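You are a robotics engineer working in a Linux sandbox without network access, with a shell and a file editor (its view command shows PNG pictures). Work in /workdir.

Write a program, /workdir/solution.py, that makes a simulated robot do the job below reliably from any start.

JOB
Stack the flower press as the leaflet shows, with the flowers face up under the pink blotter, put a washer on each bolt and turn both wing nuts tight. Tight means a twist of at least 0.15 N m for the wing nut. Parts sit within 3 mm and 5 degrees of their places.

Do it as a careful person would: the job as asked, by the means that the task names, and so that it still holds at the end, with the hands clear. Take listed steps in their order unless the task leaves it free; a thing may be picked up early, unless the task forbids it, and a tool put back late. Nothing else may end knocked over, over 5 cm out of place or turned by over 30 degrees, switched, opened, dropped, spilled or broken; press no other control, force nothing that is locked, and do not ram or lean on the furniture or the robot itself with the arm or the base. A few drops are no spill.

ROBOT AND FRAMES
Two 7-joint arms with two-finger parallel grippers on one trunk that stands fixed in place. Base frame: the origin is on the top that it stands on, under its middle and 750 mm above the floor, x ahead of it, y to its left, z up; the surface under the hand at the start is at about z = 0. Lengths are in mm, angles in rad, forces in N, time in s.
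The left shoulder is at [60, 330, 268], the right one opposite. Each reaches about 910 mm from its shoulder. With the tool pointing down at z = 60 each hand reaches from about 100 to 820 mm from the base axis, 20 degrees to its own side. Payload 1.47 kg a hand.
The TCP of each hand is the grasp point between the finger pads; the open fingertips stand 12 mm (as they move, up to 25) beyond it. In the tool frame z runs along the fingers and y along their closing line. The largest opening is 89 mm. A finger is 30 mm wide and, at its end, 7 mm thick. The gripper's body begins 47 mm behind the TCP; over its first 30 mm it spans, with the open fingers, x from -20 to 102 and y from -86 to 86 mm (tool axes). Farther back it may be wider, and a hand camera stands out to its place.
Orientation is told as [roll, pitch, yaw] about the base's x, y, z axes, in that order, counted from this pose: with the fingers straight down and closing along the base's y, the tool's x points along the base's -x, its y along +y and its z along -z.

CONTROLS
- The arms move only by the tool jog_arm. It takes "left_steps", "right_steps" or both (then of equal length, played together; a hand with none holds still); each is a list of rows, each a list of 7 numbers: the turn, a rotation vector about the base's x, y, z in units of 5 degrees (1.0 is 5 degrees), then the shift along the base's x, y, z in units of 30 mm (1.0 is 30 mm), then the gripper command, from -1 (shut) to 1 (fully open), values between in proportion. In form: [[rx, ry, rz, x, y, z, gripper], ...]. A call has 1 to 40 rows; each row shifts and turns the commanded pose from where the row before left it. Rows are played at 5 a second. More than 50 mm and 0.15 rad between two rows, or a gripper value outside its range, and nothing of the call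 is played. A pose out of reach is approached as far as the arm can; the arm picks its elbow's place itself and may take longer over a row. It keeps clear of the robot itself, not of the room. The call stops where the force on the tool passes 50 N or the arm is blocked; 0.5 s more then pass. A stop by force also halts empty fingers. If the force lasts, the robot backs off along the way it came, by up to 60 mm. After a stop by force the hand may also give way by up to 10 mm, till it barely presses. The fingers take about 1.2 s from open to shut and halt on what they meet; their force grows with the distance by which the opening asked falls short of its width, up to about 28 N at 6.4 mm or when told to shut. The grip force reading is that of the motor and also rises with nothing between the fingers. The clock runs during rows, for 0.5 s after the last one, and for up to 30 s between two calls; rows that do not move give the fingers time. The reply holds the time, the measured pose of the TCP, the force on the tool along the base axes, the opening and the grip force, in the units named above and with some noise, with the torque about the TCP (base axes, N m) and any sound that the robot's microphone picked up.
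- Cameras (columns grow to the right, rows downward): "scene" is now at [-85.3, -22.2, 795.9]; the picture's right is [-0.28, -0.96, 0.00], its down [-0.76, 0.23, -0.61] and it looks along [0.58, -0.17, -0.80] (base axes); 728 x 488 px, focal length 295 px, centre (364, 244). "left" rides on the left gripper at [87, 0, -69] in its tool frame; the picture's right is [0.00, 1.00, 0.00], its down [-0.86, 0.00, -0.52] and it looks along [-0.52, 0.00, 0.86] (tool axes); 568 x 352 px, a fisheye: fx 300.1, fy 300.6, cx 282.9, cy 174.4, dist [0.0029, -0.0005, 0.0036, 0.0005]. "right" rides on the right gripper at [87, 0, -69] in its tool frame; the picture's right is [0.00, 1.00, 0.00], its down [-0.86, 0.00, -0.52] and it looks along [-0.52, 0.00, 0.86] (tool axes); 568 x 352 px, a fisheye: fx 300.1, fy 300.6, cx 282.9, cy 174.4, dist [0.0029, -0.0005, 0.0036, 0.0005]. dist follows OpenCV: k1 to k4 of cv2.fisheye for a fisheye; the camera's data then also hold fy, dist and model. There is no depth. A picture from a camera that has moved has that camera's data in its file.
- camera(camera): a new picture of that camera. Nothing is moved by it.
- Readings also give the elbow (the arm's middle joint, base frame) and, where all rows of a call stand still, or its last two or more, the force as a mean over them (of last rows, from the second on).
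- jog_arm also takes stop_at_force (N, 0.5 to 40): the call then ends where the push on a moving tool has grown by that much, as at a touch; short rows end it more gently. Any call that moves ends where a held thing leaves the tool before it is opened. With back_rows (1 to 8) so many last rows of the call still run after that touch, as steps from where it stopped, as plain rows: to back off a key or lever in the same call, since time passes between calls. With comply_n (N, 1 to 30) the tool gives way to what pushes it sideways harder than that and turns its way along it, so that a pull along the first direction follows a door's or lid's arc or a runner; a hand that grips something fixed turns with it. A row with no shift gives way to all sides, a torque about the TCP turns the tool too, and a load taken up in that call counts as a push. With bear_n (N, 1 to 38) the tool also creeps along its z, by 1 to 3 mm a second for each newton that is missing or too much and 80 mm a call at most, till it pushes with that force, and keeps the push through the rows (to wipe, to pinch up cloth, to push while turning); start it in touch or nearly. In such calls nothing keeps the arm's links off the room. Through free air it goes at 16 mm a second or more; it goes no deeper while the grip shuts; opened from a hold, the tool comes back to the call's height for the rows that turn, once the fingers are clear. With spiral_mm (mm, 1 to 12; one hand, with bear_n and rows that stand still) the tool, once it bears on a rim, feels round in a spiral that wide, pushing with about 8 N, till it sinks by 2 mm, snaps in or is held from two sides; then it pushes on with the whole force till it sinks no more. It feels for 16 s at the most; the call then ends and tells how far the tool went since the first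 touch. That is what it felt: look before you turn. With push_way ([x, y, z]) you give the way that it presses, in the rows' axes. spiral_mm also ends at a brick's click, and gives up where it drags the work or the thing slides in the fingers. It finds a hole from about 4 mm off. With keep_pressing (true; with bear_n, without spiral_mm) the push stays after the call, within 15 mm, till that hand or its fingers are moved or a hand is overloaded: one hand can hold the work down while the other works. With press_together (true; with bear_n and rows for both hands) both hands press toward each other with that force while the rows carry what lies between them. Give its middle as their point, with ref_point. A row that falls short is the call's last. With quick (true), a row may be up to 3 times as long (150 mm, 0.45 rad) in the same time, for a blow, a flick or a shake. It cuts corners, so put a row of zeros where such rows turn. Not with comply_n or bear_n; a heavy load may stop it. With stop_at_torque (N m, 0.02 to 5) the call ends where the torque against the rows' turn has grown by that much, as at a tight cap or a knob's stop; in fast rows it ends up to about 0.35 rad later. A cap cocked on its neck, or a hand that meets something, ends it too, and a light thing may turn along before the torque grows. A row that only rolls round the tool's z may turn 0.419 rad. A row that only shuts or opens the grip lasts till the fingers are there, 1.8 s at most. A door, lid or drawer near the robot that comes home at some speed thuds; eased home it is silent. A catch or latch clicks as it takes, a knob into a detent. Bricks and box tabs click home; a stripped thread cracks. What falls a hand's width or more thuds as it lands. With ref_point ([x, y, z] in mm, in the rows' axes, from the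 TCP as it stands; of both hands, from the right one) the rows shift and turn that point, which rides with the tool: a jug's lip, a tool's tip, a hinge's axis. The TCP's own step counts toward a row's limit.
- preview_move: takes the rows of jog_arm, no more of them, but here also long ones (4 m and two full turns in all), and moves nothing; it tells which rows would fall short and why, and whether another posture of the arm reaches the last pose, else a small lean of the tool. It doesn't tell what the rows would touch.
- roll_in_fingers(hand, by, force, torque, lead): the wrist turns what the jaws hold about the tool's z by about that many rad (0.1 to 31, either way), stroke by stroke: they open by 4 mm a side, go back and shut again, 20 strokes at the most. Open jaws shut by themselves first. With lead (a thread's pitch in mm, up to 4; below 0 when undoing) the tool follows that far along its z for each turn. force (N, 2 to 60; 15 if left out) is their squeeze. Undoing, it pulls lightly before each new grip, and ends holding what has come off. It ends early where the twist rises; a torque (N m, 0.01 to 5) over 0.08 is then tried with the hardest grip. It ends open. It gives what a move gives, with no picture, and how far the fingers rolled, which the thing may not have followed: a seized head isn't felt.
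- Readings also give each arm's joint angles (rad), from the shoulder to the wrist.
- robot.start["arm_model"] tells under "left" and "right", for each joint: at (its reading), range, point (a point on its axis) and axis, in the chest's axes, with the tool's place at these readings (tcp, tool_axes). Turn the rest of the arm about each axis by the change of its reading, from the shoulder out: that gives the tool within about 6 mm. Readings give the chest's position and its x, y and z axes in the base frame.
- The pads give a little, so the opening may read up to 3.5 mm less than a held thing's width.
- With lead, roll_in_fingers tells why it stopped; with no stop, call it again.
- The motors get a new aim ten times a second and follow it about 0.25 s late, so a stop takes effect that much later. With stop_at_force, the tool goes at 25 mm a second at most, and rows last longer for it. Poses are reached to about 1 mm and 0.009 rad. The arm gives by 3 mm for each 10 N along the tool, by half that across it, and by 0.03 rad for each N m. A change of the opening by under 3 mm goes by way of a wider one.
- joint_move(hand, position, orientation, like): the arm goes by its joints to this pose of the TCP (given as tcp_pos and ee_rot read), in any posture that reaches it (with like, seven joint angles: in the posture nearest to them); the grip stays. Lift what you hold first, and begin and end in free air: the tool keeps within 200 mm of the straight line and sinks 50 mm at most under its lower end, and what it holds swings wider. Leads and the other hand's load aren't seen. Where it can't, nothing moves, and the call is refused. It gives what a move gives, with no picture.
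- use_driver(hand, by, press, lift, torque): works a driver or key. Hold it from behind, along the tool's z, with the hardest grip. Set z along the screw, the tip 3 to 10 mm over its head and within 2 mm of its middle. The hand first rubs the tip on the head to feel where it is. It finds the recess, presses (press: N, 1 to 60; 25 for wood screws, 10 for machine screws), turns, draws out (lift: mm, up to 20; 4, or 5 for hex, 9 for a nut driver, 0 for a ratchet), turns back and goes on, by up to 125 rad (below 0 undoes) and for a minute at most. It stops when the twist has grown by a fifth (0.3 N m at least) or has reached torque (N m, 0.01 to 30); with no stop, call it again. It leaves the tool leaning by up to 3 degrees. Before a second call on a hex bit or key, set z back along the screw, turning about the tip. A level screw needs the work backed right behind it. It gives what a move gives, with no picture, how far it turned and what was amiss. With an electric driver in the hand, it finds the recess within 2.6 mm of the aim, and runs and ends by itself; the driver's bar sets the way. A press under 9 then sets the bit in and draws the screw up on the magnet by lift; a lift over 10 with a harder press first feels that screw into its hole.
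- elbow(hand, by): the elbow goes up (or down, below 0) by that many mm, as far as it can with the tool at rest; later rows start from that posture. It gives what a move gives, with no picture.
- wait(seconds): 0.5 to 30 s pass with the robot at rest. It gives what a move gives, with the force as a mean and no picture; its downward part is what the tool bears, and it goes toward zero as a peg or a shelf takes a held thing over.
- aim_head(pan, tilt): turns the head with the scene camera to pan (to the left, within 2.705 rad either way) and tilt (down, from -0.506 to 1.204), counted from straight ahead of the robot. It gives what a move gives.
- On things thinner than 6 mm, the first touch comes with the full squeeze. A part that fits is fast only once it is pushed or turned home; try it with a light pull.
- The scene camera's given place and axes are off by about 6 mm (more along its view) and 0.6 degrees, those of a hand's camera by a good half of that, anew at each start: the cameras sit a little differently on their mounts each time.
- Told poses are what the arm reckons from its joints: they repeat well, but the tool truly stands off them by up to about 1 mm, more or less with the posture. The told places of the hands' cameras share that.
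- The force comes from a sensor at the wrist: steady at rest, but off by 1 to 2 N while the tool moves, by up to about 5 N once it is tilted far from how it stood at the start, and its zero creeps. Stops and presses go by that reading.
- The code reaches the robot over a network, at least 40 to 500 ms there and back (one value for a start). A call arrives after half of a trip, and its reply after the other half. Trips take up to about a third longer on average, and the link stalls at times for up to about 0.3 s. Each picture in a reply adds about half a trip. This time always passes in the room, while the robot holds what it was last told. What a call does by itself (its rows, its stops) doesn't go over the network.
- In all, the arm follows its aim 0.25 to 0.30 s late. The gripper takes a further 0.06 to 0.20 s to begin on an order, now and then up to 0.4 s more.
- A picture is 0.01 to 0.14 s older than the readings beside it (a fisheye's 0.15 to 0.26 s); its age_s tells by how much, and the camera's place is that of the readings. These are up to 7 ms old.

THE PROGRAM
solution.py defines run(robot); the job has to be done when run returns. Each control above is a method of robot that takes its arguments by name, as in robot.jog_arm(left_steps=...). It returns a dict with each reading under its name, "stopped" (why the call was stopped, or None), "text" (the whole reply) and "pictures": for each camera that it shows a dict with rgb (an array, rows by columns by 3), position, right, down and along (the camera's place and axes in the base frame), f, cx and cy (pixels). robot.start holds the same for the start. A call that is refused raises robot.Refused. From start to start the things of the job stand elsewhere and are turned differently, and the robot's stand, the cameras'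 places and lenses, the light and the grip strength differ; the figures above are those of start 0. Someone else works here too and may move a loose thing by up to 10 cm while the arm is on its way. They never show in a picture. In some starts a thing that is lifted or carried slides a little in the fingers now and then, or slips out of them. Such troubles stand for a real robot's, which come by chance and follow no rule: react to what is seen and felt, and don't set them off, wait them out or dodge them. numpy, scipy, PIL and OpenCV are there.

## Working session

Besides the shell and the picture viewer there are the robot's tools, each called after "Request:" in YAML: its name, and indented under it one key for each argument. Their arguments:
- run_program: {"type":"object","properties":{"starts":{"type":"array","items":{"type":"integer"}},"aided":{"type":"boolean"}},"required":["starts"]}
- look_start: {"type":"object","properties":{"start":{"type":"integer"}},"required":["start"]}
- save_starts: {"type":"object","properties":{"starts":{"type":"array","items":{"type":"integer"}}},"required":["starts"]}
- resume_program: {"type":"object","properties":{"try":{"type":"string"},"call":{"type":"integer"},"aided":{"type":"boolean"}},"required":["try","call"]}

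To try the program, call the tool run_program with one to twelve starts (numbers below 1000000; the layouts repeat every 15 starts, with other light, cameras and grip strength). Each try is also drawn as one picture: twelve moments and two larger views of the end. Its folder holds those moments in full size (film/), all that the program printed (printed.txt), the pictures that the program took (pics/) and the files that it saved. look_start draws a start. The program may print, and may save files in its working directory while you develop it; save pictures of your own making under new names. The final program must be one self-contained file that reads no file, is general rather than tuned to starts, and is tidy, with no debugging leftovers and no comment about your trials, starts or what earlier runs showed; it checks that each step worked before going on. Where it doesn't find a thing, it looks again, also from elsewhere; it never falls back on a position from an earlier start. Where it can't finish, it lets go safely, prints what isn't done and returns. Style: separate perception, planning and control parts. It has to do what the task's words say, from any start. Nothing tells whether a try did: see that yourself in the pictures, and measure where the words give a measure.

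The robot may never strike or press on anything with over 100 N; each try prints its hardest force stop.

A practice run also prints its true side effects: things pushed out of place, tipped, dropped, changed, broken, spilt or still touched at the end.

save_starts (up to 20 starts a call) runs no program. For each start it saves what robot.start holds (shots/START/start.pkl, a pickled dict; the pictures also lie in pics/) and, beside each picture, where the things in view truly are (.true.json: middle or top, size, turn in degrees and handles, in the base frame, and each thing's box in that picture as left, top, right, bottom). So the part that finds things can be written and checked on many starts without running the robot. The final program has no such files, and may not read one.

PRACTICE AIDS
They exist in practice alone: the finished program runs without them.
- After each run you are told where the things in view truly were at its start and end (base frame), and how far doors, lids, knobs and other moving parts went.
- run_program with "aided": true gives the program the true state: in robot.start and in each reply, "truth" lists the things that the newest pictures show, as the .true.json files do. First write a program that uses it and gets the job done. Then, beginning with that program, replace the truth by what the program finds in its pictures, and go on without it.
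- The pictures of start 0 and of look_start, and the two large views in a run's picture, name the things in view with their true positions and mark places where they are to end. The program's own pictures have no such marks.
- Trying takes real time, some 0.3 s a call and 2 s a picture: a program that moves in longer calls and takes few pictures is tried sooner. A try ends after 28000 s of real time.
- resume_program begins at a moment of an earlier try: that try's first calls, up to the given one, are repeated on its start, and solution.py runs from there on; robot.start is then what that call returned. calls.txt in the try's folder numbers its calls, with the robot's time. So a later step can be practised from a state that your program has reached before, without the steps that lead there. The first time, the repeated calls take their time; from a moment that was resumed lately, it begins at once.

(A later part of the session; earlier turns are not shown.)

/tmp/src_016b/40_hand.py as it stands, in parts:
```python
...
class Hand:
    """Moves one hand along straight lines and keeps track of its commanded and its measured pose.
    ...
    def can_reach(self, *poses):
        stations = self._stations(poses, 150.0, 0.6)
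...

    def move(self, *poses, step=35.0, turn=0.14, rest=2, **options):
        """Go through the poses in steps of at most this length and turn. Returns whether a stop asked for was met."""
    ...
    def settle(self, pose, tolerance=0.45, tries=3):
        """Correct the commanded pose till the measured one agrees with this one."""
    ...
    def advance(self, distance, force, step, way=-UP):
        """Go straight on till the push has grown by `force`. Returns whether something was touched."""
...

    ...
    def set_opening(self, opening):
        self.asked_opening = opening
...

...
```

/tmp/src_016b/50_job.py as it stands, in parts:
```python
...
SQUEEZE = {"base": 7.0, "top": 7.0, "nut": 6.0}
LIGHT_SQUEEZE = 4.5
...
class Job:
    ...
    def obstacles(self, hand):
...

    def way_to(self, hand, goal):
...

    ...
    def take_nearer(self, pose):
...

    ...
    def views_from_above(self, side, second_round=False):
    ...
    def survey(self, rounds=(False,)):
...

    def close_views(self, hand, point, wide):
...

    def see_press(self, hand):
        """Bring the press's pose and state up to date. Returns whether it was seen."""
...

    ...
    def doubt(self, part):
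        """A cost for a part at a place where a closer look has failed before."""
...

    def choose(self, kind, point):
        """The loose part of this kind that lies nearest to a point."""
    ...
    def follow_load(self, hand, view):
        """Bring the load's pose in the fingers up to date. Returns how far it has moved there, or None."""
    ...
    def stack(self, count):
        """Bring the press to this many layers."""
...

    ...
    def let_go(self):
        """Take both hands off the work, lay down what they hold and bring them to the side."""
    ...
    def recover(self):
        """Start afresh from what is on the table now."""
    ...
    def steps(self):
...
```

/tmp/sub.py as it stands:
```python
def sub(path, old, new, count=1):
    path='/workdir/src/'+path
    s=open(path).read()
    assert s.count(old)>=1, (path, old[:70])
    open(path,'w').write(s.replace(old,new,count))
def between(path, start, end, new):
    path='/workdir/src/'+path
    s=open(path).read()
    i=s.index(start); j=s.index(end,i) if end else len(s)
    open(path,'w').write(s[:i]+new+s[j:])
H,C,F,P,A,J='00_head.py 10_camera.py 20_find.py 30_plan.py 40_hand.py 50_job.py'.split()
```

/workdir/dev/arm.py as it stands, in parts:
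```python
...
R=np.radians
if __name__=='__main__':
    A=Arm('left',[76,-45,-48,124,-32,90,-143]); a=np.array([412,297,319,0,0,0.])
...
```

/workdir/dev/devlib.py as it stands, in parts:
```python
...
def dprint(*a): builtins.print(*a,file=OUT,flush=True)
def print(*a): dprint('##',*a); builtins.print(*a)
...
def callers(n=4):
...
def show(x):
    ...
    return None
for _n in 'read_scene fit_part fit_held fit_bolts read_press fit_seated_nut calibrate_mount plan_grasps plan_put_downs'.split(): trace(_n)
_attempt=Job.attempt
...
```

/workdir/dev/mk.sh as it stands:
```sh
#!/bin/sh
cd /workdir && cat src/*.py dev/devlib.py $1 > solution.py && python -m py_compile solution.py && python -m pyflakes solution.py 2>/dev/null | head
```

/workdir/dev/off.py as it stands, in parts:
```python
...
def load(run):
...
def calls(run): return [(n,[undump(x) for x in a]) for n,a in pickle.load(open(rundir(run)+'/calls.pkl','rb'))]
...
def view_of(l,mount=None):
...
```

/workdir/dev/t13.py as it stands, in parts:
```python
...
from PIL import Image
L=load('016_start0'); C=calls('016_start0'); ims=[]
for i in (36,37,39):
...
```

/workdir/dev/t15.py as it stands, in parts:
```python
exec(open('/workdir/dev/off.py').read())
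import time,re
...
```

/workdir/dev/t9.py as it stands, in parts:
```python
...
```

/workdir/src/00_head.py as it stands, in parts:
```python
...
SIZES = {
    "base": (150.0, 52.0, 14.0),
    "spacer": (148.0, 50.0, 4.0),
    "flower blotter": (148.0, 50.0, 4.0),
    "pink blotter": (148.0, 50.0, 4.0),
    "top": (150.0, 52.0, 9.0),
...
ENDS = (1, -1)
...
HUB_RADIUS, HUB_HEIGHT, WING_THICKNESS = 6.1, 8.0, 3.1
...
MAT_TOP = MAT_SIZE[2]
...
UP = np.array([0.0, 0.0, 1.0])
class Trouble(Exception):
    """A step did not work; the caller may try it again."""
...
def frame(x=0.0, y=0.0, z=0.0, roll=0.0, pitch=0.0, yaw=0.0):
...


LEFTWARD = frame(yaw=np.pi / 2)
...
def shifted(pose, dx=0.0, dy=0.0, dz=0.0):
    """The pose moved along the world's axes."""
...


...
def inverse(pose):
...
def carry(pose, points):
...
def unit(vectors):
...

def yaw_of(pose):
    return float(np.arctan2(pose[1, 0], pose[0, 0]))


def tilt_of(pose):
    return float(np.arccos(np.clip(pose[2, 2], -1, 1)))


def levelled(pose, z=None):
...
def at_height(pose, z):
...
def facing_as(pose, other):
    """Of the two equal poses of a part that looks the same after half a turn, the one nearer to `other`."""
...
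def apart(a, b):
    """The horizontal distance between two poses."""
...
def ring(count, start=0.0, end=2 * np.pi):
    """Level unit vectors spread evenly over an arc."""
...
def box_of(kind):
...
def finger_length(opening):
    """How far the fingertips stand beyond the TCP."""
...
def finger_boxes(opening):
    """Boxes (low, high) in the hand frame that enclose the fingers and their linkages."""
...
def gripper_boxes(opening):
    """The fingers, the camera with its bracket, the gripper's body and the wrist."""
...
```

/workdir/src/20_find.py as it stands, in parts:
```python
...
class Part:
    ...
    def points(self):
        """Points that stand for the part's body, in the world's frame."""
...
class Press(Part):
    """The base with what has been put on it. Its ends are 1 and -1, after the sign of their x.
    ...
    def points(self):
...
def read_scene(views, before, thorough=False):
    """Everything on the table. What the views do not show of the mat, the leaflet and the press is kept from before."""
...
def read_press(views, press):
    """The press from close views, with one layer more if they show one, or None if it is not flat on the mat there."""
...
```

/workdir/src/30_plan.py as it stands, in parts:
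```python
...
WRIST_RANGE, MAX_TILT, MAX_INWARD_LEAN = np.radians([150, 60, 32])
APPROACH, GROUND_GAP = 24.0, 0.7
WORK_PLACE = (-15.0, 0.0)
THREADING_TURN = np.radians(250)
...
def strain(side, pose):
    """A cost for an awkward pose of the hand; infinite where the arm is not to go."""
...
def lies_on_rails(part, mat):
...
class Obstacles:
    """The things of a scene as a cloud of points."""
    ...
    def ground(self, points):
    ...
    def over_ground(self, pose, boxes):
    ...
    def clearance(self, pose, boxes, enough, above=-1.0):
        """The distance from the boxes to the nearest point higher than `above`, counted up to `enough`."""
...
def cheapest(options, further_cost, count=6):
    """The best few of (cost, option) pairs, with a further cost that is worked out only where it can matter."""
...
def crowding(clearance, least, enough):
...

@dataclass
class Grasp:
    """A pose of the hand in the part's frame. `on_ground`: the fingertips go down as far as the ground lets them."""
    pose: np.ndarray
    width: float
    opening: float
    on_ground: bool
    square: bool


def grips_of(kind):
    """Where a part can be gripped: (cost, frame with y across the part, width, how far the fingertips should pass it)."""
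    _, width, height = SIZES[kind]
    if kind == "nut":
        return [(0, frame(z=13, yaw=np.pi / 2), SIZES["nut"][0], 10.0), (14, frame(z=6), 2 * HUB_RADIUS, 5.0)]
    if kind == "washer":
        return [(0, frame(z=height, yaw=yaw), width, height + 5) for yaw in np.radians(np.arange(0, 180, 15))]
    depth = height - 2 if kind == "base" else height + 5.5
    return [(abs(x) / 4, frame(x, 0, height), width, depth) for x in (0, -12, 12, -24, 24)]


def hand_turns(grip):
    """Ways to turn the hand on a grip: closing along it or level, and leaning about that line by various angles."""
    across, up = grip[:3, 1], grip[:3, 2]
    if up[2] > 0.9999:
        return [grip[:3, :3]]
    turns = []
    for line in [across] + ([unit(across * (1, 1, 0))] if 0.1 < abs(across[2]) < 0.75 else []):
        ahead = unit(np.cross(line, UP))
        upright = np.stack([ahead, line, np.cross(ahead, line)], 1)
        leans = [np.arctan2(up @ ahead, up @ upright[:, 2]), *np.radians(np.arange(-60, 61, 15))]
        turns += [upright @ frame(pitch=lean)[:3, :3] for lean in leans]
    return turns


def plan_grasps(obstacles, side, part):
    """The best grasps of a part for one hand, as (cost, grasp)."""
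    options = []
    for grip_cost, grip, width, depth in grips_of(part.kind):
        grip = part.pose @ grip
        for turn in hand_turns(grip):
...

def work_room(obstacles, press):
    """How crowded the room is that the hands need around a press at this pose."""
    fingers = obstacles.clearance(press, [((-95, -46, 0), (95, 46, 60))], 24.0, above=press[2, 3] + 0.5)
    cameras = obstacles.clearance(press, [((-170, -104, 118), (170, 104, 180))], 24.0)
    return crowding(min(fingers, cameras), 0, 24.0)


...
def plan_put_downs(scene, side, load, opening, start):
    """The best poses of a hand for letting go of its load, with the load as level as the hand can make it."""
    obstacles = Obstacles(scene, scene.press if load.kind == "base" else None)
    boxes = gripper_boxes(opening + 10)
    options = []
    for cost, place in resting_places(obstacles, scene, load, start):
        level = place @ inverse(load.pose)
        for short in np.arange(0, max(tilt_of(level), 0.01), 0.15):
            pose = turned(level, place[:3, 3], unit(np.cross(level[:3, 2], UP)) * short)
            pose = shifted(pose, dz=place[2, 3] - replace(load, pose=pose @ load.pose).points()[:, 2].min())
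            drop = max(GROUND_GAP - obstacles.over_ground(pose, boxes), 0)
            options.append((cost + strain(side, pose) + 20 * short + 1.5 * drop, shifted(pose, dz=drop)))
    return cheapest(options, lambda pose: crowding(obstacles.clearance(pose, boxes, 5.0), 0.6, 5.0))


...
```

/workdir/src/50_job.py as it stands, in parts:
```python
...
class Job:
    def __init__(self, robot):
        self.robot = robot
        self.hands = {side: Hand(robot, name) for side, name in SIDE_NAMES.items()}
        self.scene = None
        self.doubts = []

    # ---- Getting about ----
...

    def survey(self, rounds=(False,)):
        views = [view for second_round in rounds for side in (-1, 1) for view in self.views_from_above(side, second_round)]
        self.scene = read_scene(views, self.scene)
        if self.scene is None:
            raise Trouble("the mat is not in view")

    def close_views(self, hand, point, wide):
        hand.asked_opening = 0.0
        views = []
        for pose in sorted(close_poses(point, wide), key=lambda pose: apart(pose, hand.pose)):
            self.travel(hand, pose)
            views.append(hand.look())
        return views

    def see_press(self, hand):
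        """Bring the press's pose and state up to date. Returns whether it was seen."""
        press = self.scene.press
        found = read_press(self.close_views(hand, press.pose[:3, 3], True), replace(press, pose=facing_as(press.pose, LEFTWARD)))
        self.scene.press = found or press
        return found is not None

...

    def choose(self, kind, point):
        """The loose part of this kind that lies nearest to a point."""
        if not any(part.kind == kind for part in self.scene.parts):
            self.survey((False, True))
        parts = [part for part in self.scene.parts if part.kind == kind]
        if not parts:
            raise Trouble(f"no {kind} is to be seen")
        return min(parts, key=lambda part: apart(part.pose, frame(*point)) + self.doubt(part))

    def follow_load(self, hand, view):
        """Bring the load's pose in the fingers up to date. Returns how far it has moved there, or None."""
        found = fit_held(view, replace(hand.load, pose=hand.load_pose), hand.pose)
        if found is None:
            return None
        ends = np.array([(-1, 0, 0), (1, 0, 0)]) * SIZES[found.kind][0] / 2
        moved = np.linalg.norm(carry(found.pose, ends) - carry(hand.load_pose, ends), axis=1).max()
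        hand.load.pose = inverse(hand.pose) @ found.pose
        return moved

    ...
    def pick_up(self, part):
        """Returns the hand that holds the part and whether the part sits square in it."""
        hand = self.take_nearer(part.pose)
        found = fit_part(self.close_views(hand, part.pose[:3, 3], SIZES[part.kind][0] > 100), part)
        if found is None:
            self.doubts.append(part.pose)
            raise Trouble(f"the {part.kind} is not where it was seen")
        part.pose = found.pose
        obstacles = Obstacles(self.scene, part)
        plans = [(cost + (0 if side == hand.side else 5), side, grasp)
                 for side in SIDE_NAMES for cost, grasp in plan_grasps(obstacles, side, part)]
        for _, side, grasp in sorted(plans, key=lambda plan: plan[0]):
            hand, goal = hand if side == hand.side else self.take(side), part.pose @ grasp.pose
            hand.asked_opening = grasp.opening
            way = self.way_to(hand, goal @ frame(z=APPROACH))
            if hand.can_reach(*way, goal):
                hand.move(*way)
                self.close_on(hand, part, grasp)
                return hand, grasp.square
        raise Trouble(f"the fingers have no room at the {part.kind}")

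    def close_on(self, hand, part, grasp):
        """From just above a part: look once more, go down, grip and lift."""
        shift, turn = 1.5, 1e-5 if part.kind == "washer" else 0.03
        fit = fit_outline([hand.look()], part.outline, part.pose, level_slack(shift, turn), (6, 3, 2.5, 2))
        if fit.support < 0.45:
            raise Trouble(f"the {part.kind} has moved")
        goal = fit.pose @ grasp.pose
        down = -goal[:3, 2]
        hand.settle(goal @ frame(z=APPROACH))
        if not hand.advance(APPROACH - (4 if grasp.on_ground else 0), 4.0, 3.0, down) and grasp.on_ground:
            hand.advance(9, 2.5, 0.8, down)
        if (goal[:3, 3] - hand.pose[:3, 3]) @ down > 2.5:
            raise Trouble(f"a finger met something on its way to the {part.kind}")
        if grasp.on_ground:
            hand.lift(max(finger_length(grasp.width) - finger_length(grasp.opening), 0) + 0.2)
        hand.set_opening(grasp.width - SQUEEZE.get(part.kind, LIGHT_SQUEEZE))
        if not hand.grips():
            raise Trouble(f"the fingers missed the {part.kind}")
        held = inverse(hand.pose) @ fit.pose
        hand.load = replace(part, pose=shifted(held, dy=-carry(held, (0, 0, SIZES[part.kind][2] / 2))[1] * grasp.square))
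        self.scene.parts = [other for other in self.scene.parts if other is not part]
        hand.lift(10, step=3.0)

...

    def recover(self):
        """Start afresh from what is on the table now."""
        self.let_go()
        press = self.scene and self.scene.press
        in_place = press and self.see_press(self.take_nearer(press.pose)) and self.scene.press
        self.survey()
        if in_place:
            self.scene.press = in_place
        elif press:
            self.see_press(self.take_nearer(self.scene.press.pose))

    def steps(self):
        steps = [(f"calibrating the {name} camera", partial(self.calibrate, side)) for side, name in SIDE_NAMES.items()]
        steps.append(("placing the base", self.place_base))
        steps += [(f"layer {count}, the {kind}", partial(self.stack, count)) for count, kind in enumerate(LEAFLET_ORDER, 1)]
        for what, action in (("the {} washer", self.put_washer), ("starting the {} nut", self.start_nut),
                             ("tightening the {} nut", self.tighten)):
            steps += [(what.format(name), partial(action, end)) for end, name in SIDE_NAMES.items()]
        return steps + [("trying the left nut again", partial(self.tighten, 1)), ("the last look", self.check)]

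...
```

```bash
cd /workdir && python - <<'EOF'
exec(open('/tmp/sub.py').read())
between(P,'@dataclass\nclass Grasp:','def work_room(','''@dataclass
class Grip:
    """A place for the pads on a part: a frame between them, with y along their closing line.

    The fingertips should pass its origin by `depth`; their closing line may be off by up to the angle `slip`.
    """
    cost: float
    pose: np.ndarray
    width: float
    depth: float
    least_depth: float
    slip: float


@dataclass
class Grasp:
    """A pose of the hand in the part's frame. `on_ground`: the fingertips go down as far as the ground lets them."""
    pose: np.ndarray
    width: float
    opening: float
    on_ground: bool
    square: bool


def grips_of(kind):
    """A nut is taken by its wing tips, its hub or the faces of a wing; other parts across their width."""
    length, width, height = SIZES[kind]
    if kind == "nut":
        return [Grip(0, frame(z=13, yaw=np.pi / 2), length, 10.0, 1.0, 0.4),
                Grip(14, frame(z=6), 2 * HUB_RADIUS, 5.0, 2.4, 0.3),
                *(Grip(12, frame(end * 12.5, 0, 12.5), WING_THICKNESS, 5.0, 1.5, 0.0) for end in ENDS)]
    if kind == "washer":
        return [Grip(0, frame(z=height, yaw=yaw), width, height + 5, 2.4, 0.6) for yaw in np.arange(12) * np.pi / 12]
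    depth = height - 2 if kind == "base" else height + 6
    return [Grip(abs(x) / 3, frame(x, 0, height), width, depth, 2.4, 0.8)
            for x in (0, -12, 12, -24, 24, -38, 38, -52, 52)]


def hand_turns(grip):
    """Ways to turn the hand on a grip: closing along it or level, and leaning about that line by various angles."""
    across, up = grip.pose[:3, 1], grip.pose[:3, 2]
    if up[2] > 0.9999:
        return [grip.pose[:3, :3]]
    turns = []
    for line in [across] + ([unit(across * (1, 1, 0))] if 0.1 < abs(across[2]) < np.sin(grip.slip) else []):
        ahead = unit(np.cross(line, UP))
        upright = np.stack([ahead, line, np.cross(ahead, line)], 1)
        leans = [np.arctan2(up @ ahead, up @ upright[:, 2]), *np.radians(np.arange(-60, 61, 15))]
        turns += [upright @ frame(pitch=lean)[:3, :3] for lean in leans]
    return turns


def meets_grip_first(body, pose, width):
    """Whether no point of the body stands in the way of pads that close to this width."""
    x, y, z = carry(inverse(pose), body).T
    return not np.any((np.abs(x) < 16) & (z > -finger_length(width) - 1) & (np.abs(y) > width / 2 + 0.8))


def grasps_on(obstacles, side, part, grip):
    """The ways to set the hand on a grip that is given in the world's frame, as (cost, grasp)."""
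    alongs = (0,) if grip.width > 40 else (0, -5, 5, -10, 10, -12.5, 12.5)
    for turn, flip, along, shallower in product(hand_turns(grip), (0, np.pi), alongs, (0, 3, 6)):
        pose = grip.pose.copy()
        pose[:3, :3] = turn
        pose = pose @ frame(along, 0, finger_length(grip.width) - grip.depth + shallower, yaw=flip)
        cost = strain(side, pose)
        if cost == np.inf:
            continue
        lift = max(GROUND_GAP - obstacles.over_ground(pose, finger_boxes(grip.width)[:2]), 0) / pose[2, 2]
        if grip.depth - shallower - lift < grip.least_depth or (shallower and lift):
            continue
        askew, slip = angle_between(turn[:, 2], grip.pose[:3, 2]), angle_between(turn[:, 1], grip.pose[:3, 1])
        square = askew < 0.05 and grip.cost < 10 and abs(along) < 6
        cost += grip.cost + 0.5 * abs(along) + 1.2 * (shallower + lift)
        cost += 0 if square else 12 + 8 * askew + 20 * slip + 60 * max(askew - RIGHTABLE, 0) * (part.kind == "nut")
        local = inverse(part.pose) @ pose @ frame(z=lift)
        for extra, room in ((0, 13), (2, 9), (5, 6)):
            yield cost + extra, Grasp(local, grip.width * np.cos(slip), grip.width + room, lift > 0, square)


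def plan_grasps(obstacles, side, part, misses=()):
    """The best grasps of a part for one hand, as (cost, grasp), leaving out poses near those that have missed."""
    body = part.points()

    def further_cost(grasp):
        pose, boxes = part.pose @ grasp.pose, gripper_boxes(grasp.opening)
        if any(apart(pose, miss) < 15 and np.abs(pose - miss)[:3, :3].max() < 0.35 for miss in misses):
            return np.inf
        if obstacles.over_ground(pose, boxes[2:]) < 2 or not meets_grip_first(body, pose, grasp.width + 3 * (grasp.width > 8)):
            return np.inf
        ways = ((pose, boxes), (pose, finger_boxes(grasp.width)), (pose @ frame(z=APPROACH / 2), boxes),
                (pose @ frame(z=APPROACH), boxes))
        return crowding(min(obstacles.clearance(*way, 5.0) for way in ways), 0.6, 5.0)

    grips = [replace(grip, pose=part.pose @ grip.pose) for grip in grips_of(part.kind)]
    return cheapest([option for grip in grips for option in grasps_on(obstacles, side, part, grip)], further_cost)


def plan_drags(obstacles, side, part):
    """The best ways to draw a part into the open under the shut fingertips, as (cost, (first pose, last pose))."""
    body, boxes = part.points(), gripper_boxes(0.0)
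    lowest = body[:, 2].min()
    if SIZES[part.kind][0] > 100:
        spots = [(abs(x) / 15, carry(part.pose, (x, 0, SIZES[part.kind][2]))) for x in (0, -20, 20, -38, 38)]
    else:
        spots = [(0, np.append(body.mean(0)[:2], body[:, 2].max()))]
    options = []
    for shift in ring(12) * DRAG:
        places = [shifted(part.pose, *(shift * share)) for share in (0.3, 0.65, 1)]
        rooms = [obstacles.clearance(place, [box_of(part.kind)], 30.0, above=lowest + 1) for place in places]
        off_mat = obstacles.ground(places[-1][:3, 3]) < MAT_TOP
        for (cost, spot), yaw in product(spots, np.arange(12) * np.pi / 6):
            pose = frame(*(spot + finger_length(0.0) * UP), yaw=yaw)
            cost += strain(side, pose) + sum(crowding(room, 0, 30.0) for room in rooms) + 5 * off_mat
            options.append((cost, (pose, shifted(pose, *shift))))
    return cheapest(options, lambda way: crowding(min(obstacles.clearance(pose, boxes, 5.0) for pose in way), 0.6, 5.0))


''')
sub(P,"APPROACH, GROUND_GAP = 24.0, 0.7\n","APPROACH, GROUND_GAP, DRAG = 24.0, 0.7, 32.0\nRIGHTABLE = np.radians(85)\n")
sub(H,'''def yaw_of(pose):''','''def angle_between(a, b):
    return float(np.arccos(np.clip(a @ b, -1, 1)))


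def yaw_of(pose):''')
sub(H,"    return float(np.arccos(np.clip(pose[2, 2], -1, 1)))\n","    return angle_between(pose[:3, 2], UP)\n")

between(J,'    def survey(','    def close_views(','''    def survey(self, thorough=False):
        rounds = (False, True) if thorough else (False,)
        views = [view for second in rounds for side in (-1, 1) for view in self.views_from_above(side, second)]
        self.scene = read_scene(views, self.scene, thorough)
        if self.scene is None:
            raise Trouble("the mat is not in view")

''')
sub(J,'''        press = self.scene.press
        found = read_press(self.close_views(hand, press.pose[:3, 3], True), replace(press, pose=facing_as(press.pose, LEFTWARD)))
        self.scene.press = found or press
''','''        press = replace(self.scene.press, pose=facing_as(self.scene.press.pose, LEFTWARD), sure=False)
        found = read_press(self.close_views(hand, press.pose[:3, 3], True), press)
        self.scene.press = found or press
''')
between(J,'    def choose(','    def follow_load(','''    def choose(self, kind, point):
        """The loose part of this kind that lies nearest to a point; a plate that is off its rails comes first."""
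        if not any(part.kind == kind for part in self.scene.parts):
            self.survey(thorough=True)
        parts = [part for part in self.scene.parts if part.kind == kind]
        if not parts:
            raise Trouble(f"no {kind} is to be seen")
        return min(parts, key=lambda part: apart(part.pose, frame(*point)) + self.doubt(part)
                   + 300 * lies_on_rails(part, self.scene.mat))

''')
sub(J,"for cost, grasp in plan_grasps(obstacles, side, part)]","for cost, grasp in plan_grasps(obstacles, side, part, self.misses)]")
sub(J,'''        raise Trouble(f"the fingers have no room at the {part.kind}")
''','''        self.drag(hand, part)
        raise Trouble(f"the fingers have no room at the {part.kind}")

    def drag(self, hand, part):
        """Set the shut fingertips on a part and draw it away from the things beside it."""
        hand.asked_opening = 0.0
        for _, (first, last) in plan_drags(Obstacles(self.scene, part), hand.side, part):
            way = self.way_to(hand, shifted(first, dz=10))
            if hand.can_reach(*way, first, last):
                hand.move(*way)
                if hand.advance(14, 2.5, 1.5):
                    hand.move(at_height(last, hand.aim[2]), step=3.0, rest=0, bear_n=4)
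                return
''')
sub(J,'''        hand.settle(goal @ frame(z=APPROACH))
        if not hand.advance(APPROACH''','''        hand.settle(goal @ frame(z=APPROACH))
        self.misses.append(goal)
        if not hand.advance(APPROACH''')
sub(J,'''        hand.set_opening(grasp.width - SQUEEZE.get(part.kind, LIGHT_SQUEEZE))
        if not hand.grips():
            raise Trouble(f"the fingers missed the {part.kind}")
''','''        hand.set_opening(max(grasp.width - SQUEEZE.get(part.kind, LIGHT_SQUEEZE), 0))
        if not hand.grips():
            raise Trouble(f"the fingers missed the {part.kind}")
        self.misses.pop()
''')
sub(J,"        self.doubts = []\n","        self.doubts, self.misses = [], []\n")
sub(J,"            self.survey((False, True))\n","            self.survey(thorough=True)\n")
between(J,'    def recover(','    def steps(','''    def recover(self):
        """Start afresh from what is on the table now."""
        self.let_go()
        press = self.scene and self.scene.press
        in_place = press and self.see_press(self.take_nearer(press.pose))
        self.survey()
        if press and not in_place:
            self.see_press(self.take_nearer(self.scene.press.pose))

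''')
EOF
sed -i 's/plan_grasps plan_put_downs/plan_grasps plan_drags plan_put_downs/' dev/devlib.py
python dev/t9.py
cat > dev/t17.py <<'EOF'
exec(open('/workdir/dev/off.py').read())
import time
def scene_at(run,i):
    L=load(run); n,a=calls(run)[i]; assert n=='read_scene'
    return read_scene([view_of(L[k]) for k in a[0]],a[1])
def test(sc,p,sides=(1,-1)):
    ob=Obstacles(sc,p)
    for side in sides:
        t=time.time(); gs=plan_grasps(ob,side,p)
        print(' side',side,'%.1f s'%(time.time()-t))
        for c,g in gs[:6:2]: print('   %.1f'%c,show(g),'hand',P(p.pose@g.pose),'askew %.0f'%np.degrees(tilt_of(g.pose)))
        if gs and not gs[0][1].square:
            g=gs[0][1]; ld=replace(p,pose=inverse(g.pose)); s2=replace(sc,parts=[q for q in sc.parts if q is not p]); t=time.time()
            for c,h in plan_put_downs(s2,side,ld,g.width,p.pose)[:1]:
                print('   put %.1f'%c,P(h),'load',P(h@ld.pose),'tilt %.0f'%np.degrees(tilt_of(h@ld.pose)),'gap %.1f'%(replace(ld,pose=h@ld.pose).points()[:,2].min()-8),'%.1f s'%(time.time()-t))
        t=time.time()
        for c,(a,b) in plan_drags(ob,side,p)[:1]: print('   drag %.1f'%c,P(a),P(b),'%.1f s'%(time.time()-t))
def pose(*a): return frame(*a[:3],*np.radians(a[3:]))
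if __name__=='__main__':
    sc=scene_at('016_start13',86); sc.press=Press('base',pose(396.7,9.6,8,0,0,88.8),1,5,frozenset((1,-1)),frozenset((1,)))
    for ps in ((324.5,17.6,6.4,18.0,47.8,-155.1),(319.4,16.0,2.3,-9.9,-26.0,17.6),(315.2,27.4,9.7,118.0,0.1,-120.4),(470,-120,17.3,118,0,30)):
        p=Part('nut',pose(*ps)); sc.parts=[p]; print(ps); test(sc,p)
    sc=scene_at('016_start0',61); p=[q for q in sc.parts if q.kind=='spacer'][0]; print(show(p)); p.pose=levelled(p.pose,8.3); test(sc,p)
EOF
python dev/t17.py
```

```text
start15 b:2 s:1 f:1 p:1 s:1 t:1 w:3 w:3 n:21 n:1  put 0.41 [-15.   0.   8.] 1.6
start16 b:1 s:1 f:1 p:1 s:1 t:1 w:2 w:2 n:3 n:1  put 0.45 [-15.   0.   8.] 1.3
start17 b:0 s:1 f:1 p:1 s:1 t:1 w:4 w:7 n:4 n:18  put 0.49 [-15.   0.   8.] 2.7
start18 b:1 s:1 f:1 p:1 s:1 t:1 w:2 w:2 n:0 n:0  put 0.42 [-15.   0.   8.] 1.3
start19 b:1 s:1 f:1 p:1 s:1 t:1 w:2 w:2 n:0 n:0  put 2.41 [-70.   0.   8.] 1.3
start20 b:4 s:1 f:1 p:1 s:1 t:1 w:2 w:2 n:3 n:0  put 0.42 [-15.   0.   8.] 1.3
start21 b:0 s:1 f:1 p:1 s:1 t:1 w:2 w:3 n:20 n:0  put 0.41 [-15.   0.   8.] 1.5
start22 b:0 s:1 f:1 p:1 s:1 t:1 w:2 w:2 n:0 n:3  put 0.42 [-15.   0.   8.] 1.3
start8 b:0 s:1 f:1 p:1 s:1 t:1 w:2 w:2 n:0 n:3  put 0.47 [-15.   0.   8.] 1.5
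start9 b:0 s:1 f:1 p:1 s:1 t:1 w:2 w:2 n:1 n:0  put 0.45 [-15.   0.   8.] 1.4
start10 b:0 s:1 f:1 p:1 s:1 t:1 w:3 w:3 n:1 n:0  put 1.45 [-5.  0.  8.] 1.8
start11 b:1 s:1 f:0 p:1 s:1 t:1 w:3 w:5 n:1 n:4  put 0.57 [-15.   0.   8.] 2.1
start12 b:1 s:1 f:1 p:1 s:1 t:1 w:3 w:4 n:6 n:6  put 2.02 [-55.   0.   8.] 1.8
start13 b:0 s:1 f:1 p:1 s:1 t:1 w:2 w:2 n:15 n:3  put 3.22 [-55.   0.   8.] 1.2
start14 b:1 s:1 f:1 p:1 s:1 t:1 w:2 w:2 n:2 n:0  put 0.51 [-15.   0.   8.] 1.3
(324.5, 17.6, 6.4, 18.0, 47.8, -155.1)
 side 1 0.2 s
   30.4 grasp (-23.6 0.0 28.8 | 0.0 -34.2 0.0) w3 o16 g0 sq0 hand (316.7 23.8 42.3 | 12.4 14.7 -165.5) askew 34
   32.4 grasp (-23.6 0.0 28.8 | 0.0 -34.2 0.0) w3 o12 g0 sq0 hand (316.7 23.8 42.3 | 12.4 14.7 -165.5) askew 34
   32.9 grasp (-19.5 -0.0 31.7 | 0.0 -34.2 0.0) w3 o16 g0 sq0 hand (312.0 22.6 41.1 | 12.4 14.7 -165.5) askew 34
   put 7.2 (499.1 59.4 37.8 | 0.0 -34.2 -180.0) load (475.5 59.4 9.0 | 0.0 0.0 -180.0) tilt 0 gap 1.4 0.2 s
   drag 36.9 (319.5 17.6 51.3 | 0.0 0.0 150.0) (296.8 40.2 51.3 | 0.0 0.0 150.0) 0.0 s
 side -1 0.2 s
   30.0 grasp (-23.6 0.0 28.8 | 0.0 -34.2 0.0) w3 o16 g0 sq0 hand (316.7 23.8 42.3 | 12.4 14.7 -165.5) askew 34
   32.0 grasp (-23.6 0.0 28.8 | 0.0 -34.2 0.0) w3 o12 g0 sq0 hand (316.7 23.8 42.3 | 12.4 14.7 -165.5) askew 34
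   32.5 grasp (-19.5 -0.0 31.7 | 0.0 -34.2 0.0) w3 o16 g0 sq0 hand (312.0 22.6 41.1 | 12.4 14.7 -165.5) askew 34
   put 7.5 (499.1 -65.6 37.8 | 0.0 -34.2 -180.0) load (475.5 -65.6 9.0 | 0.0 0.0 -180.0) tilt 0 gap 1.4 0.2 s
   drag 36.9 (319.5 17.6 51.3 | 0.0 0.0 -150.0) (296.8 40.2 51.3 | 0.0 0.0 -150.0) 0.0 s
(319.4, 16.0, 2.3, -9.9, -26.0, 17.6)
 side 1 0.2 s
   27.5 grasp (16.4 0.0 31.9 | 0.0 -11.3 180.0) w3 o16 g0 sq0 hand (318.7 21.5 37.7 | 9.2 14.8 -164.4) askew 11
   30.0 grasp (21.3 0.0 30.9 | 0.0 -11.3 180.0) w3 o16 g0 sq0 hand (323.3 22.8 39.0 | 9.2 14.8 -164.4) askew 11
   30.6 grasp (21.3 0.0 30.2 | 0.0 -26.3 180.0) w3 o16 g0 sq0 hand (323.6 22.8 38.4 | 8.9 -0.0 -166.8) askew 26
   put 3.7 (489.6 1.2 39.5 | 0.0 -11.3 150.0) load (475.5 9.4 7.6 | -0.0 -0.0 -30.0) tilt 0 gap -0.0 0.1 s
   drag 52.7 (316.4 16.1 47.4 | 0.0 0.0 180.0) (293.8 38.8 47.4 | 0.0 0.0 180.0) 0.0 s
 side -1 0.3 s
   27.1 grasp (16.4 0.0 31.9 | 0.0 -11.3 180.0) w3 o16 g0 sq0 hand (318.7 21.5 37.7 | 9.2 14.8 -164.4) askew 11
   29.6 grasp (21.3 0.0 30.9 | 0.0 -11.3 180.0) w3 o16 g0 sq0 hand (323.3 22.8 39.0 | 9.2 14.8 -164.4) askew 11
   30.3 grasp (21.3 0.0 30.2 | 0.0 -26.3 180.0) w3 o16 g0 sq0 hand (323.6 22.8 38.4 | 8.9 -0.0 -166.8) askew 26
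   put 3.7 (489.6 17.6 39.5 | 0.0 -11.3 -150.0) load (475.5 9.4 7.6 | -0.0 0.0 30.0) tilt 0 gap -0.0 0.1 s
   drag 52.7 (316.4 16.1 47.4 | 0.0 0.0 180.0) (293.8 38.8 47.4 | 0.0 0.0 180.0) 0.0 s
(315.2, 27.4, 9.7, 118.0, 0.1, -120.4)
 side 1 0.1 s
   110.9 grasp (0.0 23.7 4.5 | 180.0 -47.0 90.0) w32 o45 g1 sq0 hand (302.1 35.0 28.5 | -0.1 -15.0 149.6) askew 133
   115.9 grasp (0.0 23.7 4.5 | 180.0 -47.0 90.0) w32 o38 g1 sq0 hand (302.1 35.0 28.5 | -0.1 -15.0 149.6) askew 133
   put 39.0 (469.0 34.4 37.9 | 0.0 -38.5 -180.0) load (475.5 34.4 14.6 | 94.5 -0.0 -90.0) tilt 95 gap -0.0 0.5 s
   drag 42.9 (310.3 30.3 38.9 | 0.0 0.0 150.0) (302.0 -0.6 38.9 | 0.0 0.0 150.0) 0.0 s
 side -1 0.2 s
   112.0 grasp (0.0 23.7 4.5 | 180.0 -47.0 90.0) w32 o45 g1 sq0 hand (302.1 35.0 28.5 | -0.1 -15.0 149.6) askew 133
   117.0 grasp (0.0 23.7 4.5 | 180.0 -47.0 90.0) w32 o38 g1 sq0 hand (302.1 35.0 28.5 | -0.1 -15.0 149.6) askew 133
   put 38.9 (472.3 -71.1 37.9 | 0.0 -38.5 -120.0) load (475.5 -65.6 14.6 | 94.5 -0.0 -30.0) tilt 95 gap 0.0 0.5 s
   drag 42.9 (310.3 30.3 38.9 | 0.0 0.0 -150.0) (302.0 -0.6 38.9 | 0.0 0.0 -150.0) 0.0 s
(470, -120, 17.3, 118, 0, 30)
 side 1 0.1 s
   drag 14.3 (472.9 -125.0 46.5 | 0.0 0.0 120.0) (464.6 -94.1 46.5 | 0.0 0.0 120.0) 0.0 s
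 side -1 0.2 s
   drag 14.3 (472.9 -125.0 46.5 | 0.0 0.0 -150.0) (464.6 -94.1 46.5 | 0.0 0.0 -150.0) 0.0 s
spacer (369.8 -33.4 9.1 | -0.5 -0.1 92.0) s1.00
 side 1 0.1 s
   32.5 grasp (-38.0 -0.0 23.3 | 0.0 0.0 -0.0) w50 o63 g1 sq0 hand (371.2 -71.4 31.6 | 0.0 0.0 92.0) askew 0
   35.5 grasp (-38.0 -0.0 23.3 | 0.0 0.0 180.0) w50 o63 g1 sq0 hand (371.2 -71.4 31.6 | 0.0 0.0 -88.0) askew 0
   37.5 grasp (-38.0 -0.0 23.3 | 0.0 0.0 180.0) w50 o59 g1 sq0 hand (371.2 -71.4 31.6 | 0.0 0.0 -88.0) askew 0
   put 2.8 (361.2 -204.8 39.3 | 0.0 0.0 89.1) load (361.8 -166.8 16.0 | 0.0 0.0 89.1) tilt 0 gap 8.0 0.0 s
   drag 2.3 (369.8 -33.4 37.0 | 0.0 0.0 120.0) (347.2 -10.8 37.0 | 0.0 0.0 120.0) 0.1 s
 side -1 0.1 s
   32.8 grasp (-38.0 -0.0 23.3 | 0.0 0.0 180.0) w50 o63 g1 sq0 hand (371.2 -71.4 31.6 | 0.0 0.0 -88.0) askew 0
   34.8 grasp (-38.0 -0.0 23.3 | 0.0 0.0 -0.0) w50 o63 g1 sq0 hand (371.2 -71.4 31.6 | 0.0 0.0 92.0) askew 0
   37.5 grasp (-52.0 0.0 23.3 | 0.0 0.0 180.0) w50 o63 g1 sq0 hand (371.7 -85.4 31.6 | 0.0 0.0 -88.0) askew 0
   put 3.3 (361.2 -204.8 39.3 | -0.0 -0.0 -90.9) load (361.8 -166.8 16.0 | 0.0 0.0 89.1) tilt 0 gap 8.0 0.0 s
   drag 2.3 (369.8 -33.4 37.0 | 0.0 0.0 -150.0) (347.2 -10.8 37.0 | 0.0 0.0 -150.0) 0.1 s
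```

```bash
cd /workdir && python - <<'EOF'
exec(open('/tmp/sub.py').read())
sub(P,"            options.append((cost + strain(side, pose) + 20 * short + 1.5 * drop, shifted(pose, dz=drop)))",
"""            topples = short > TIPPING
            options.append((cost + strain(side, pose) + 20 * short + 30 * topples + 1.5 * drop, shifted(pose, dz=drop)))""")
sub(P,"RIGHTABLE = np.radians(85)\n","TIPPING, RIGHTABLE = np.radians([33, 88])\n")
sub(P,"for short in np.arange(0, max(tilt_of(level), 0.01), 0.15):","for short in np.arange(0, max(tilt_of(level), 0.01), 0.11):")
EOF
cat > /tmp/t.py <<'EOF'
__name__='x'
exec(open('/workdir/dev/t17.py').read())
sc=scene_at('016_start13',86); sc.press=Press('base',pose(396.7,9.6,8,0,0,88.8),1,5,frozenset((1,-1)),frozenset((1,)))
for yaw in (0,45,90,135,180,225,270,315):
    p=Part('nut',pose(480,10,17.3,118,0,yaw)); sc.parts=[p]; print(yaw); 
    ob=Obstacles(sc,p)
    for side in (1,-1):
        gs=plan_grasps(ob,side,p)
        if not gs: print('  none'); continue
        c,g=gs[0]; ld=replace(p,pose=inverse(g.pose)); s2=replace(sc,parts=[])
        c2,h=plan_put_downs(s2,side,ld,g.width,p.pose)[0]
        print('  %.0f'%c,show(g),'askew %.0f'%np.degrees(tilt_of(g.pose)),'put %.0f'%c2,P(h),'tilt %.0f'%np.degrees(tilt_of(h@ld.pose)),'gap %.1f'%(replace(ld,pose=h@ld.pose).points()[:,2].min()-8))
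EOF
python /tmp/t.py
```

```text
0
  59 grasp (0.0 20.6 -2.0 | 180.0 77.0 -90.0) w32 o45 g1 sq0 askew 103 put 63 (500.5 25.6 33.9 | -0.0 58.9 90.0) tilt 44 gap 9.1
  59 grasp (0.0 20.6 -2.0 | 180.0 -77.0 90.0) w32 o45 g1 sq0 askew 103 put 63 (477.8 10.7 35.6 | 0.0 -14.8 -150.0) tilt 88 gap 1.0
45
  43 grasp (0.0 23.7 1.3 | 0.0 88.0 90.0) w32 o45 g1 sq0 askew 88 put 30 (500.5 28.9 34.4 | -0.0 56.5 90.0) tilt 32 gap 10.1
  43 grasp (0.0 26.3 8.0 | 0.0 -73.0 -90.0) w32 o45 g1 sq0 askew 73 put 22 (516.3 0.3 36.5 | 0.0 -41.5 150.0) tilt 32 gap 5.2
90
  43 grasp (0.0 23.7 1.3 | 0.0 88.0 90.0) w32 o45 g1 sq0 askew 88 put 30 (500.5 28.9 34.4 | -0.0 56.5 90.0) tilt 32 gap 10.1
  43 grasp (0.0 23.7 1.3 | 0.0 88.0 90.0) w32 o45 g1 sq0 askew 88 put 30 (500.5 -10.1 34.4 | 0.0 56.5 -90.0) tilt 32 gap 10.1
135
  43 grasp (0.0 26.3 8.0 | 0.0 -73.0 -90.0) w32 o45 g1 sq0 askew 73 put 22 (516.3 18.6 36.5 | 0.0 -41.5 -150.0) tilt 32 gap 5.2
  44 grasp (0.0 23.7 1.3 | 0.0 88.0 90.0) w32 o45 g1 sq0 askew 88 put 30 (500.5 -10.1 34.4 | 0.0 56.5 -90.0) tilt 32 gap 10.1
180
  58 grasp (0.0 23.7 1.3 | 0.0 -88.0 -90.0) w32 o45 g1 sq0 askew 88 put 55 (481.6 5.8 36.1 | 0.0 -18.7 150.0) tilt 69 gap -0.0
  58 grasp (0.0 23.7 1.3 | 0.0 88.0 90.0) w32 o45 g1 sq0 askew 88 put 30 (500.5 -10.1 34.4 | 0.0 56.5 -90.0) tilt 32 gap 10.1
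225
  60 grasp (-0.0 19.4 -4.3 | -180.0 -77.0 90.0) w32 o45 g1 sq0 askew 103 put 64 (477.8 8.0 34.5 | 0.0 -8.5 150.0) tilt 95 gap 0.2
  61 grasp (-0.0 19.4 -4.3 | -180.0 -77.0 90.0) w32 o45 g1 sq0 askew 103 put 64 (477.8 10.8 34.5 | 0.0 -8.5 -150.0) tilt 95 gap 0.2
270
  59 grasp (0.0 20.6 -2.0 | 180.0 -77.0 90.0) w32 o45 g1 sq0 askew 103 put 63 (477.8 8.1 35.6 | 0.0 -14.8 150.0) tilt 88 gap 1.0
  59 grasp (0.0 20.6 -2.0 | 180.0 -77.0 90.0) w32 o45 g1 sq0 askew 103 put 63 (477.8 10.7 35.6 | 0.0 -14.8 -150.0) tilt 88 gap 1.0
315
  62 grasp (0.0 19.4 -4.3 | -180.0 -77.0 90.0) w32 o41 g1 sq0 askew 103 put 64 (477.8 8.0 34.5 | 0.0 -8.5 150.0) tilt 95 gap 0.2
  61 grasp (0.0 19.4 -4.3 | -180.0 -77.0 90.0) w32 o41 g1 sq0 askew 103 put 64 (477.8 10.8 34.5 | 0.0 -8.5 -150.0) tilt 95 gap 0.2
```

```bash
cd /workdir && python - <<'EOF'
exec(open('/tmp/sub.py').read())
sub(P,"""            topples = short > TIPPING
            options.append((cost + strain(side, pose) + 20 * short + 30 * topples + 1.5 * drop, shifted(pose, dz=drop)))""",
"""            toppling = 40 - 10 * (pose @ load.pose)[0, 2] if short > TIPPING else 20 * short
            options.append((cost + strain(side, pose) + toppling + 1.5 * drop, shifted(pose, dz=drop)))""")
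sub(P,'''    """The best poses of a hand for letting go of its load, with the load as level as the hand can make it."""''',
'''    """The best poses of a hand for letting go of its load, with the load as level as the hand can make it.

    A load that will topple is laid with its top away from the robot, where the next grasp can lean over it.
    """''')
sub(P,"TIPPING, RIGHTABLE = np.radians([33, 88])\n","TIPPING = np.radians(33)\n")
sub(P,"""        cost += 0 if square else 12 + 8 * askew + 20 * slip + 60 * max(askew - RIGHTABLE, 0) * (part.kind == "nut")
        local = inverse(part.pose) @ pose @ frame(z=lift)
""","""        local = inverse(part.pose) @ pose @ frame(z=lift)
        cost += 0 if square else 12 + 8 * askew + 20 * slip + (0 if can_be_set_upright(local) else 25)
""")
sub(P,'''def grasps_on(''','''def can_be_set_upright(grasp_pose):
    """Whether the hand can lean far enough for the part to land on its foot; it leans less toward its camera."""
    return tilt_of(grasp_pose) < TIPPING + np.radians(56 if grasp_pose[2, 0] < 0 else 41)


def grasps_on(''')
EOF
python /tmp/t.py; grep -n "" runs/016_start13/calls.txt | sed -n '330,345p' | cut -c1-150; awk '{print}' runs/016_start13/calls.txt | head -3 | cut -c1-200
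```

```text
0
  63 grasp (0.0 19.6 2.6 | -180.0 62.0 -90.0) w32 o45 g1 sq0 askew 118 put 32 (485.6 9.4 33.7 | 0.0 4.6 -180.0) tilt 113 gap 0.1
  63 grasp (0.0 19.6 2.6 | 180.0 -62.0 90.0) w32 o45 g1 sq0 askew 118 put 34 (485.6 9.4 33.7 | -0.0 -4.6 0.0) tilt 113 gap 0.1
45
  43 grasp (0.0 23.7 1.3 | 0.0 88.0 90.0) w32 o45 g1 sq0 askew 88 put 30 (500.5 28.9 34.4 | -0.0 56.5 90.0) tilt 32 gap 10.1
  43 grasp (0.0 26.3 8.0 | 0.0 -73.0 -90.0) w32 o45 g1 sq0 askew 73 put 22 (516.3 0.3 36.5 | 0.0 -41.5 150.0) tilt 32 gap 5.2
90
  43 grasp (0.0 23.7 1.3 | 0.0 88.0 90.0) w32 o45 g1 sq0 askew 88 put 30 (500.5 28.9 34.4 | -0.0 56.5 90.0) tilt 32 gap 10.1
  43 grasp (0.0 23.7 1.3 | 0.0 88.0 90.0) w32 o45 g1 sq0 askew 88 put 30 (500.5 -10.1 34.4 | 0.0 56.5 -90.0) tilt 32 gap 10.1
135
  43 grasp (0.0 26.3 8.0 | 0.0 -73.0 -90.0) w32 o45 g1 sq0 askew 73 put 22 (516.3 18.6 36.5 | 0.0 -41.5 -150.0) tilt 32 gap 5.2
  44 grasp (0.0 23.7 1.3 | 0.0 88.0 90.0) w32 o45 g1 sq0 askew 88 put 30 (500.5 -10.1 34.4 | 0.0 56.5 -90.0) tilt 32 gap 10.1
180
  60 grasp (0.0 23.7 1.3 | 0.0 88.0 90.0) w32 o45 g1 sq0 askew 88 put 30 (500.5 28.9 34.4 | -0.0 56.5 90.0) tilt 32 gap 10.1
  58 grasp (0.0 23.7 1.3 | 0.0 88.0 90.0) w32 o45 g1 sq0 askew 88 put 30 (500.5 -10.1 34.4 | 0.0 56.5 -90.0) tilt 32 gap 10.1
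225
  65 grasp (-0.0 17.3 -1.9 | 180.0 -62.0 90.0) w32 o45 g1 sq0 askew 118 put 35 (480.6 9.4 33.7 | -0.0 -4.6 0.0) tilt 113 gap 0.5
  66 grasp (-0.0 17.3 -1.9 | 180.0 -62.0 90.0) w32 o45 g1 sq0 askew 118 put 35 (480.6 9.4 33.7 | -0.0 -4.6 0.0) tilt 113 gap 0.5
270
  63 grasp (0.0 19.6 2.6 | 180.0 -62.0 90.0) w32 o45 g1 sq0 askew 118 put 34 (485.6 9.4 33.7 | -0.0 -4.6 0.0) tilt 113 gap 0.1
  63 grasp (0.0 19.6 2.6 | 180.0 -62.0 90.0) w32 o45 g1 sq0 askew 118 put 34 (485.6 9.4 33.7 | -0.0 -4.6 0.0) tilt 113 gap 0.1
315
  66 grasp (-0.0 17.3 -1.9 | -180.0 -62.0 90.0) w32 o45 g1 sq0 askew 118 put 35 (480.6 9.4 33.7 | -0.0 -4.6 0.0) tilt 113 gap 0.5
  65 grasp (-0.0 17.3 -1.9 | -180.0 -62.0 90.0) w32 o45 g1 sq0 askew 118 put 35 (480.6 9.4 33.7 | -0.0 -4.6 0.0) tilt 113 gap 0.5
330:330 589.1 s jog_arm
331:331 590.7 s jog_arm
332:332 592.0 s jog_arm
333:333 592.2 s camera
334:334 597.6 s jog_arm
335:335 597.9 s camera
336:336 600.2 s jog_arm
337:337 600.5 s camera
338:338 602.9 s jog_arm
339:339 603.9 s jog_arm
340:340 604.9 s jog_arm
341:341 605.9 s jog_arm
342:342 606.2 s camera
343:343 609.9 s jog_arm
344:344 618.1 s jog_arm
345:345 619.8 s jog_arm
1 4.1 s joint_move
2 8.0 s joint_move
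3 9.9 s jog_arm
```

```bash
cd /workdir && cat > dev/drop.py <<'EOF'

# ---- drop test: let parts fall at random points of their way; no tightening ----
import random, zlib
RNG=random.Random(); DROPPED=set(); STEP=[None]; PLAN={}
_p2=Hand._play
def _ddrop(self,stations,**o):
    who=callers(3)
    if self.load and not o and STEP[0] not in DROPPED and len(stations)>3 and ('sight_bolts' in who or 'thread' in who[:1] or (self.load.kind=='base' and 'put_down' in who[:1])):
        key=STEP[0]
        if key not in PLAN: PLAN[key]=(RNG.choice([0,0,1,2]) if self.load.kind!='base' else 0) if RNG.random()<DROP_P else 99
        if PLAN[key]==0:
            DROPPED.add(key); k=RNG.randint(1,len(stations)-2)
            _p2(self,stations[:k]); keep=self.asked_opening; kind=self.load.kind; self.load=None
            dprint('  DROP',kind,P(self.pose))
            self.asked_opening=self.opening+5; _p2(self,stations[k:k+2]); self.asked_opening=keep
            raise Trouble(f'TEST the {kind} was let fall')
        PLAN[key]-=1
    return _p2(self,stations,**o)
Hand._play=_ddrop
DROP_P=0.45
_a2=Job.attempt
def _dattempt2(self,name,action):
    STEP[0]=name
    if name.startswith(('tight','trying')): return True
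    return _a2(self,name,action)
Job.attempt=_dattempt2
_r2=run
def run(robot):
    RNG.seed(zlib.crc32(np.asarray(robot.start['pictures']['scene']['rgb']).tobytes())); _r2(robot)
EOF
dev/mk.sh dev/drop.py
```

```text
(no output)
```

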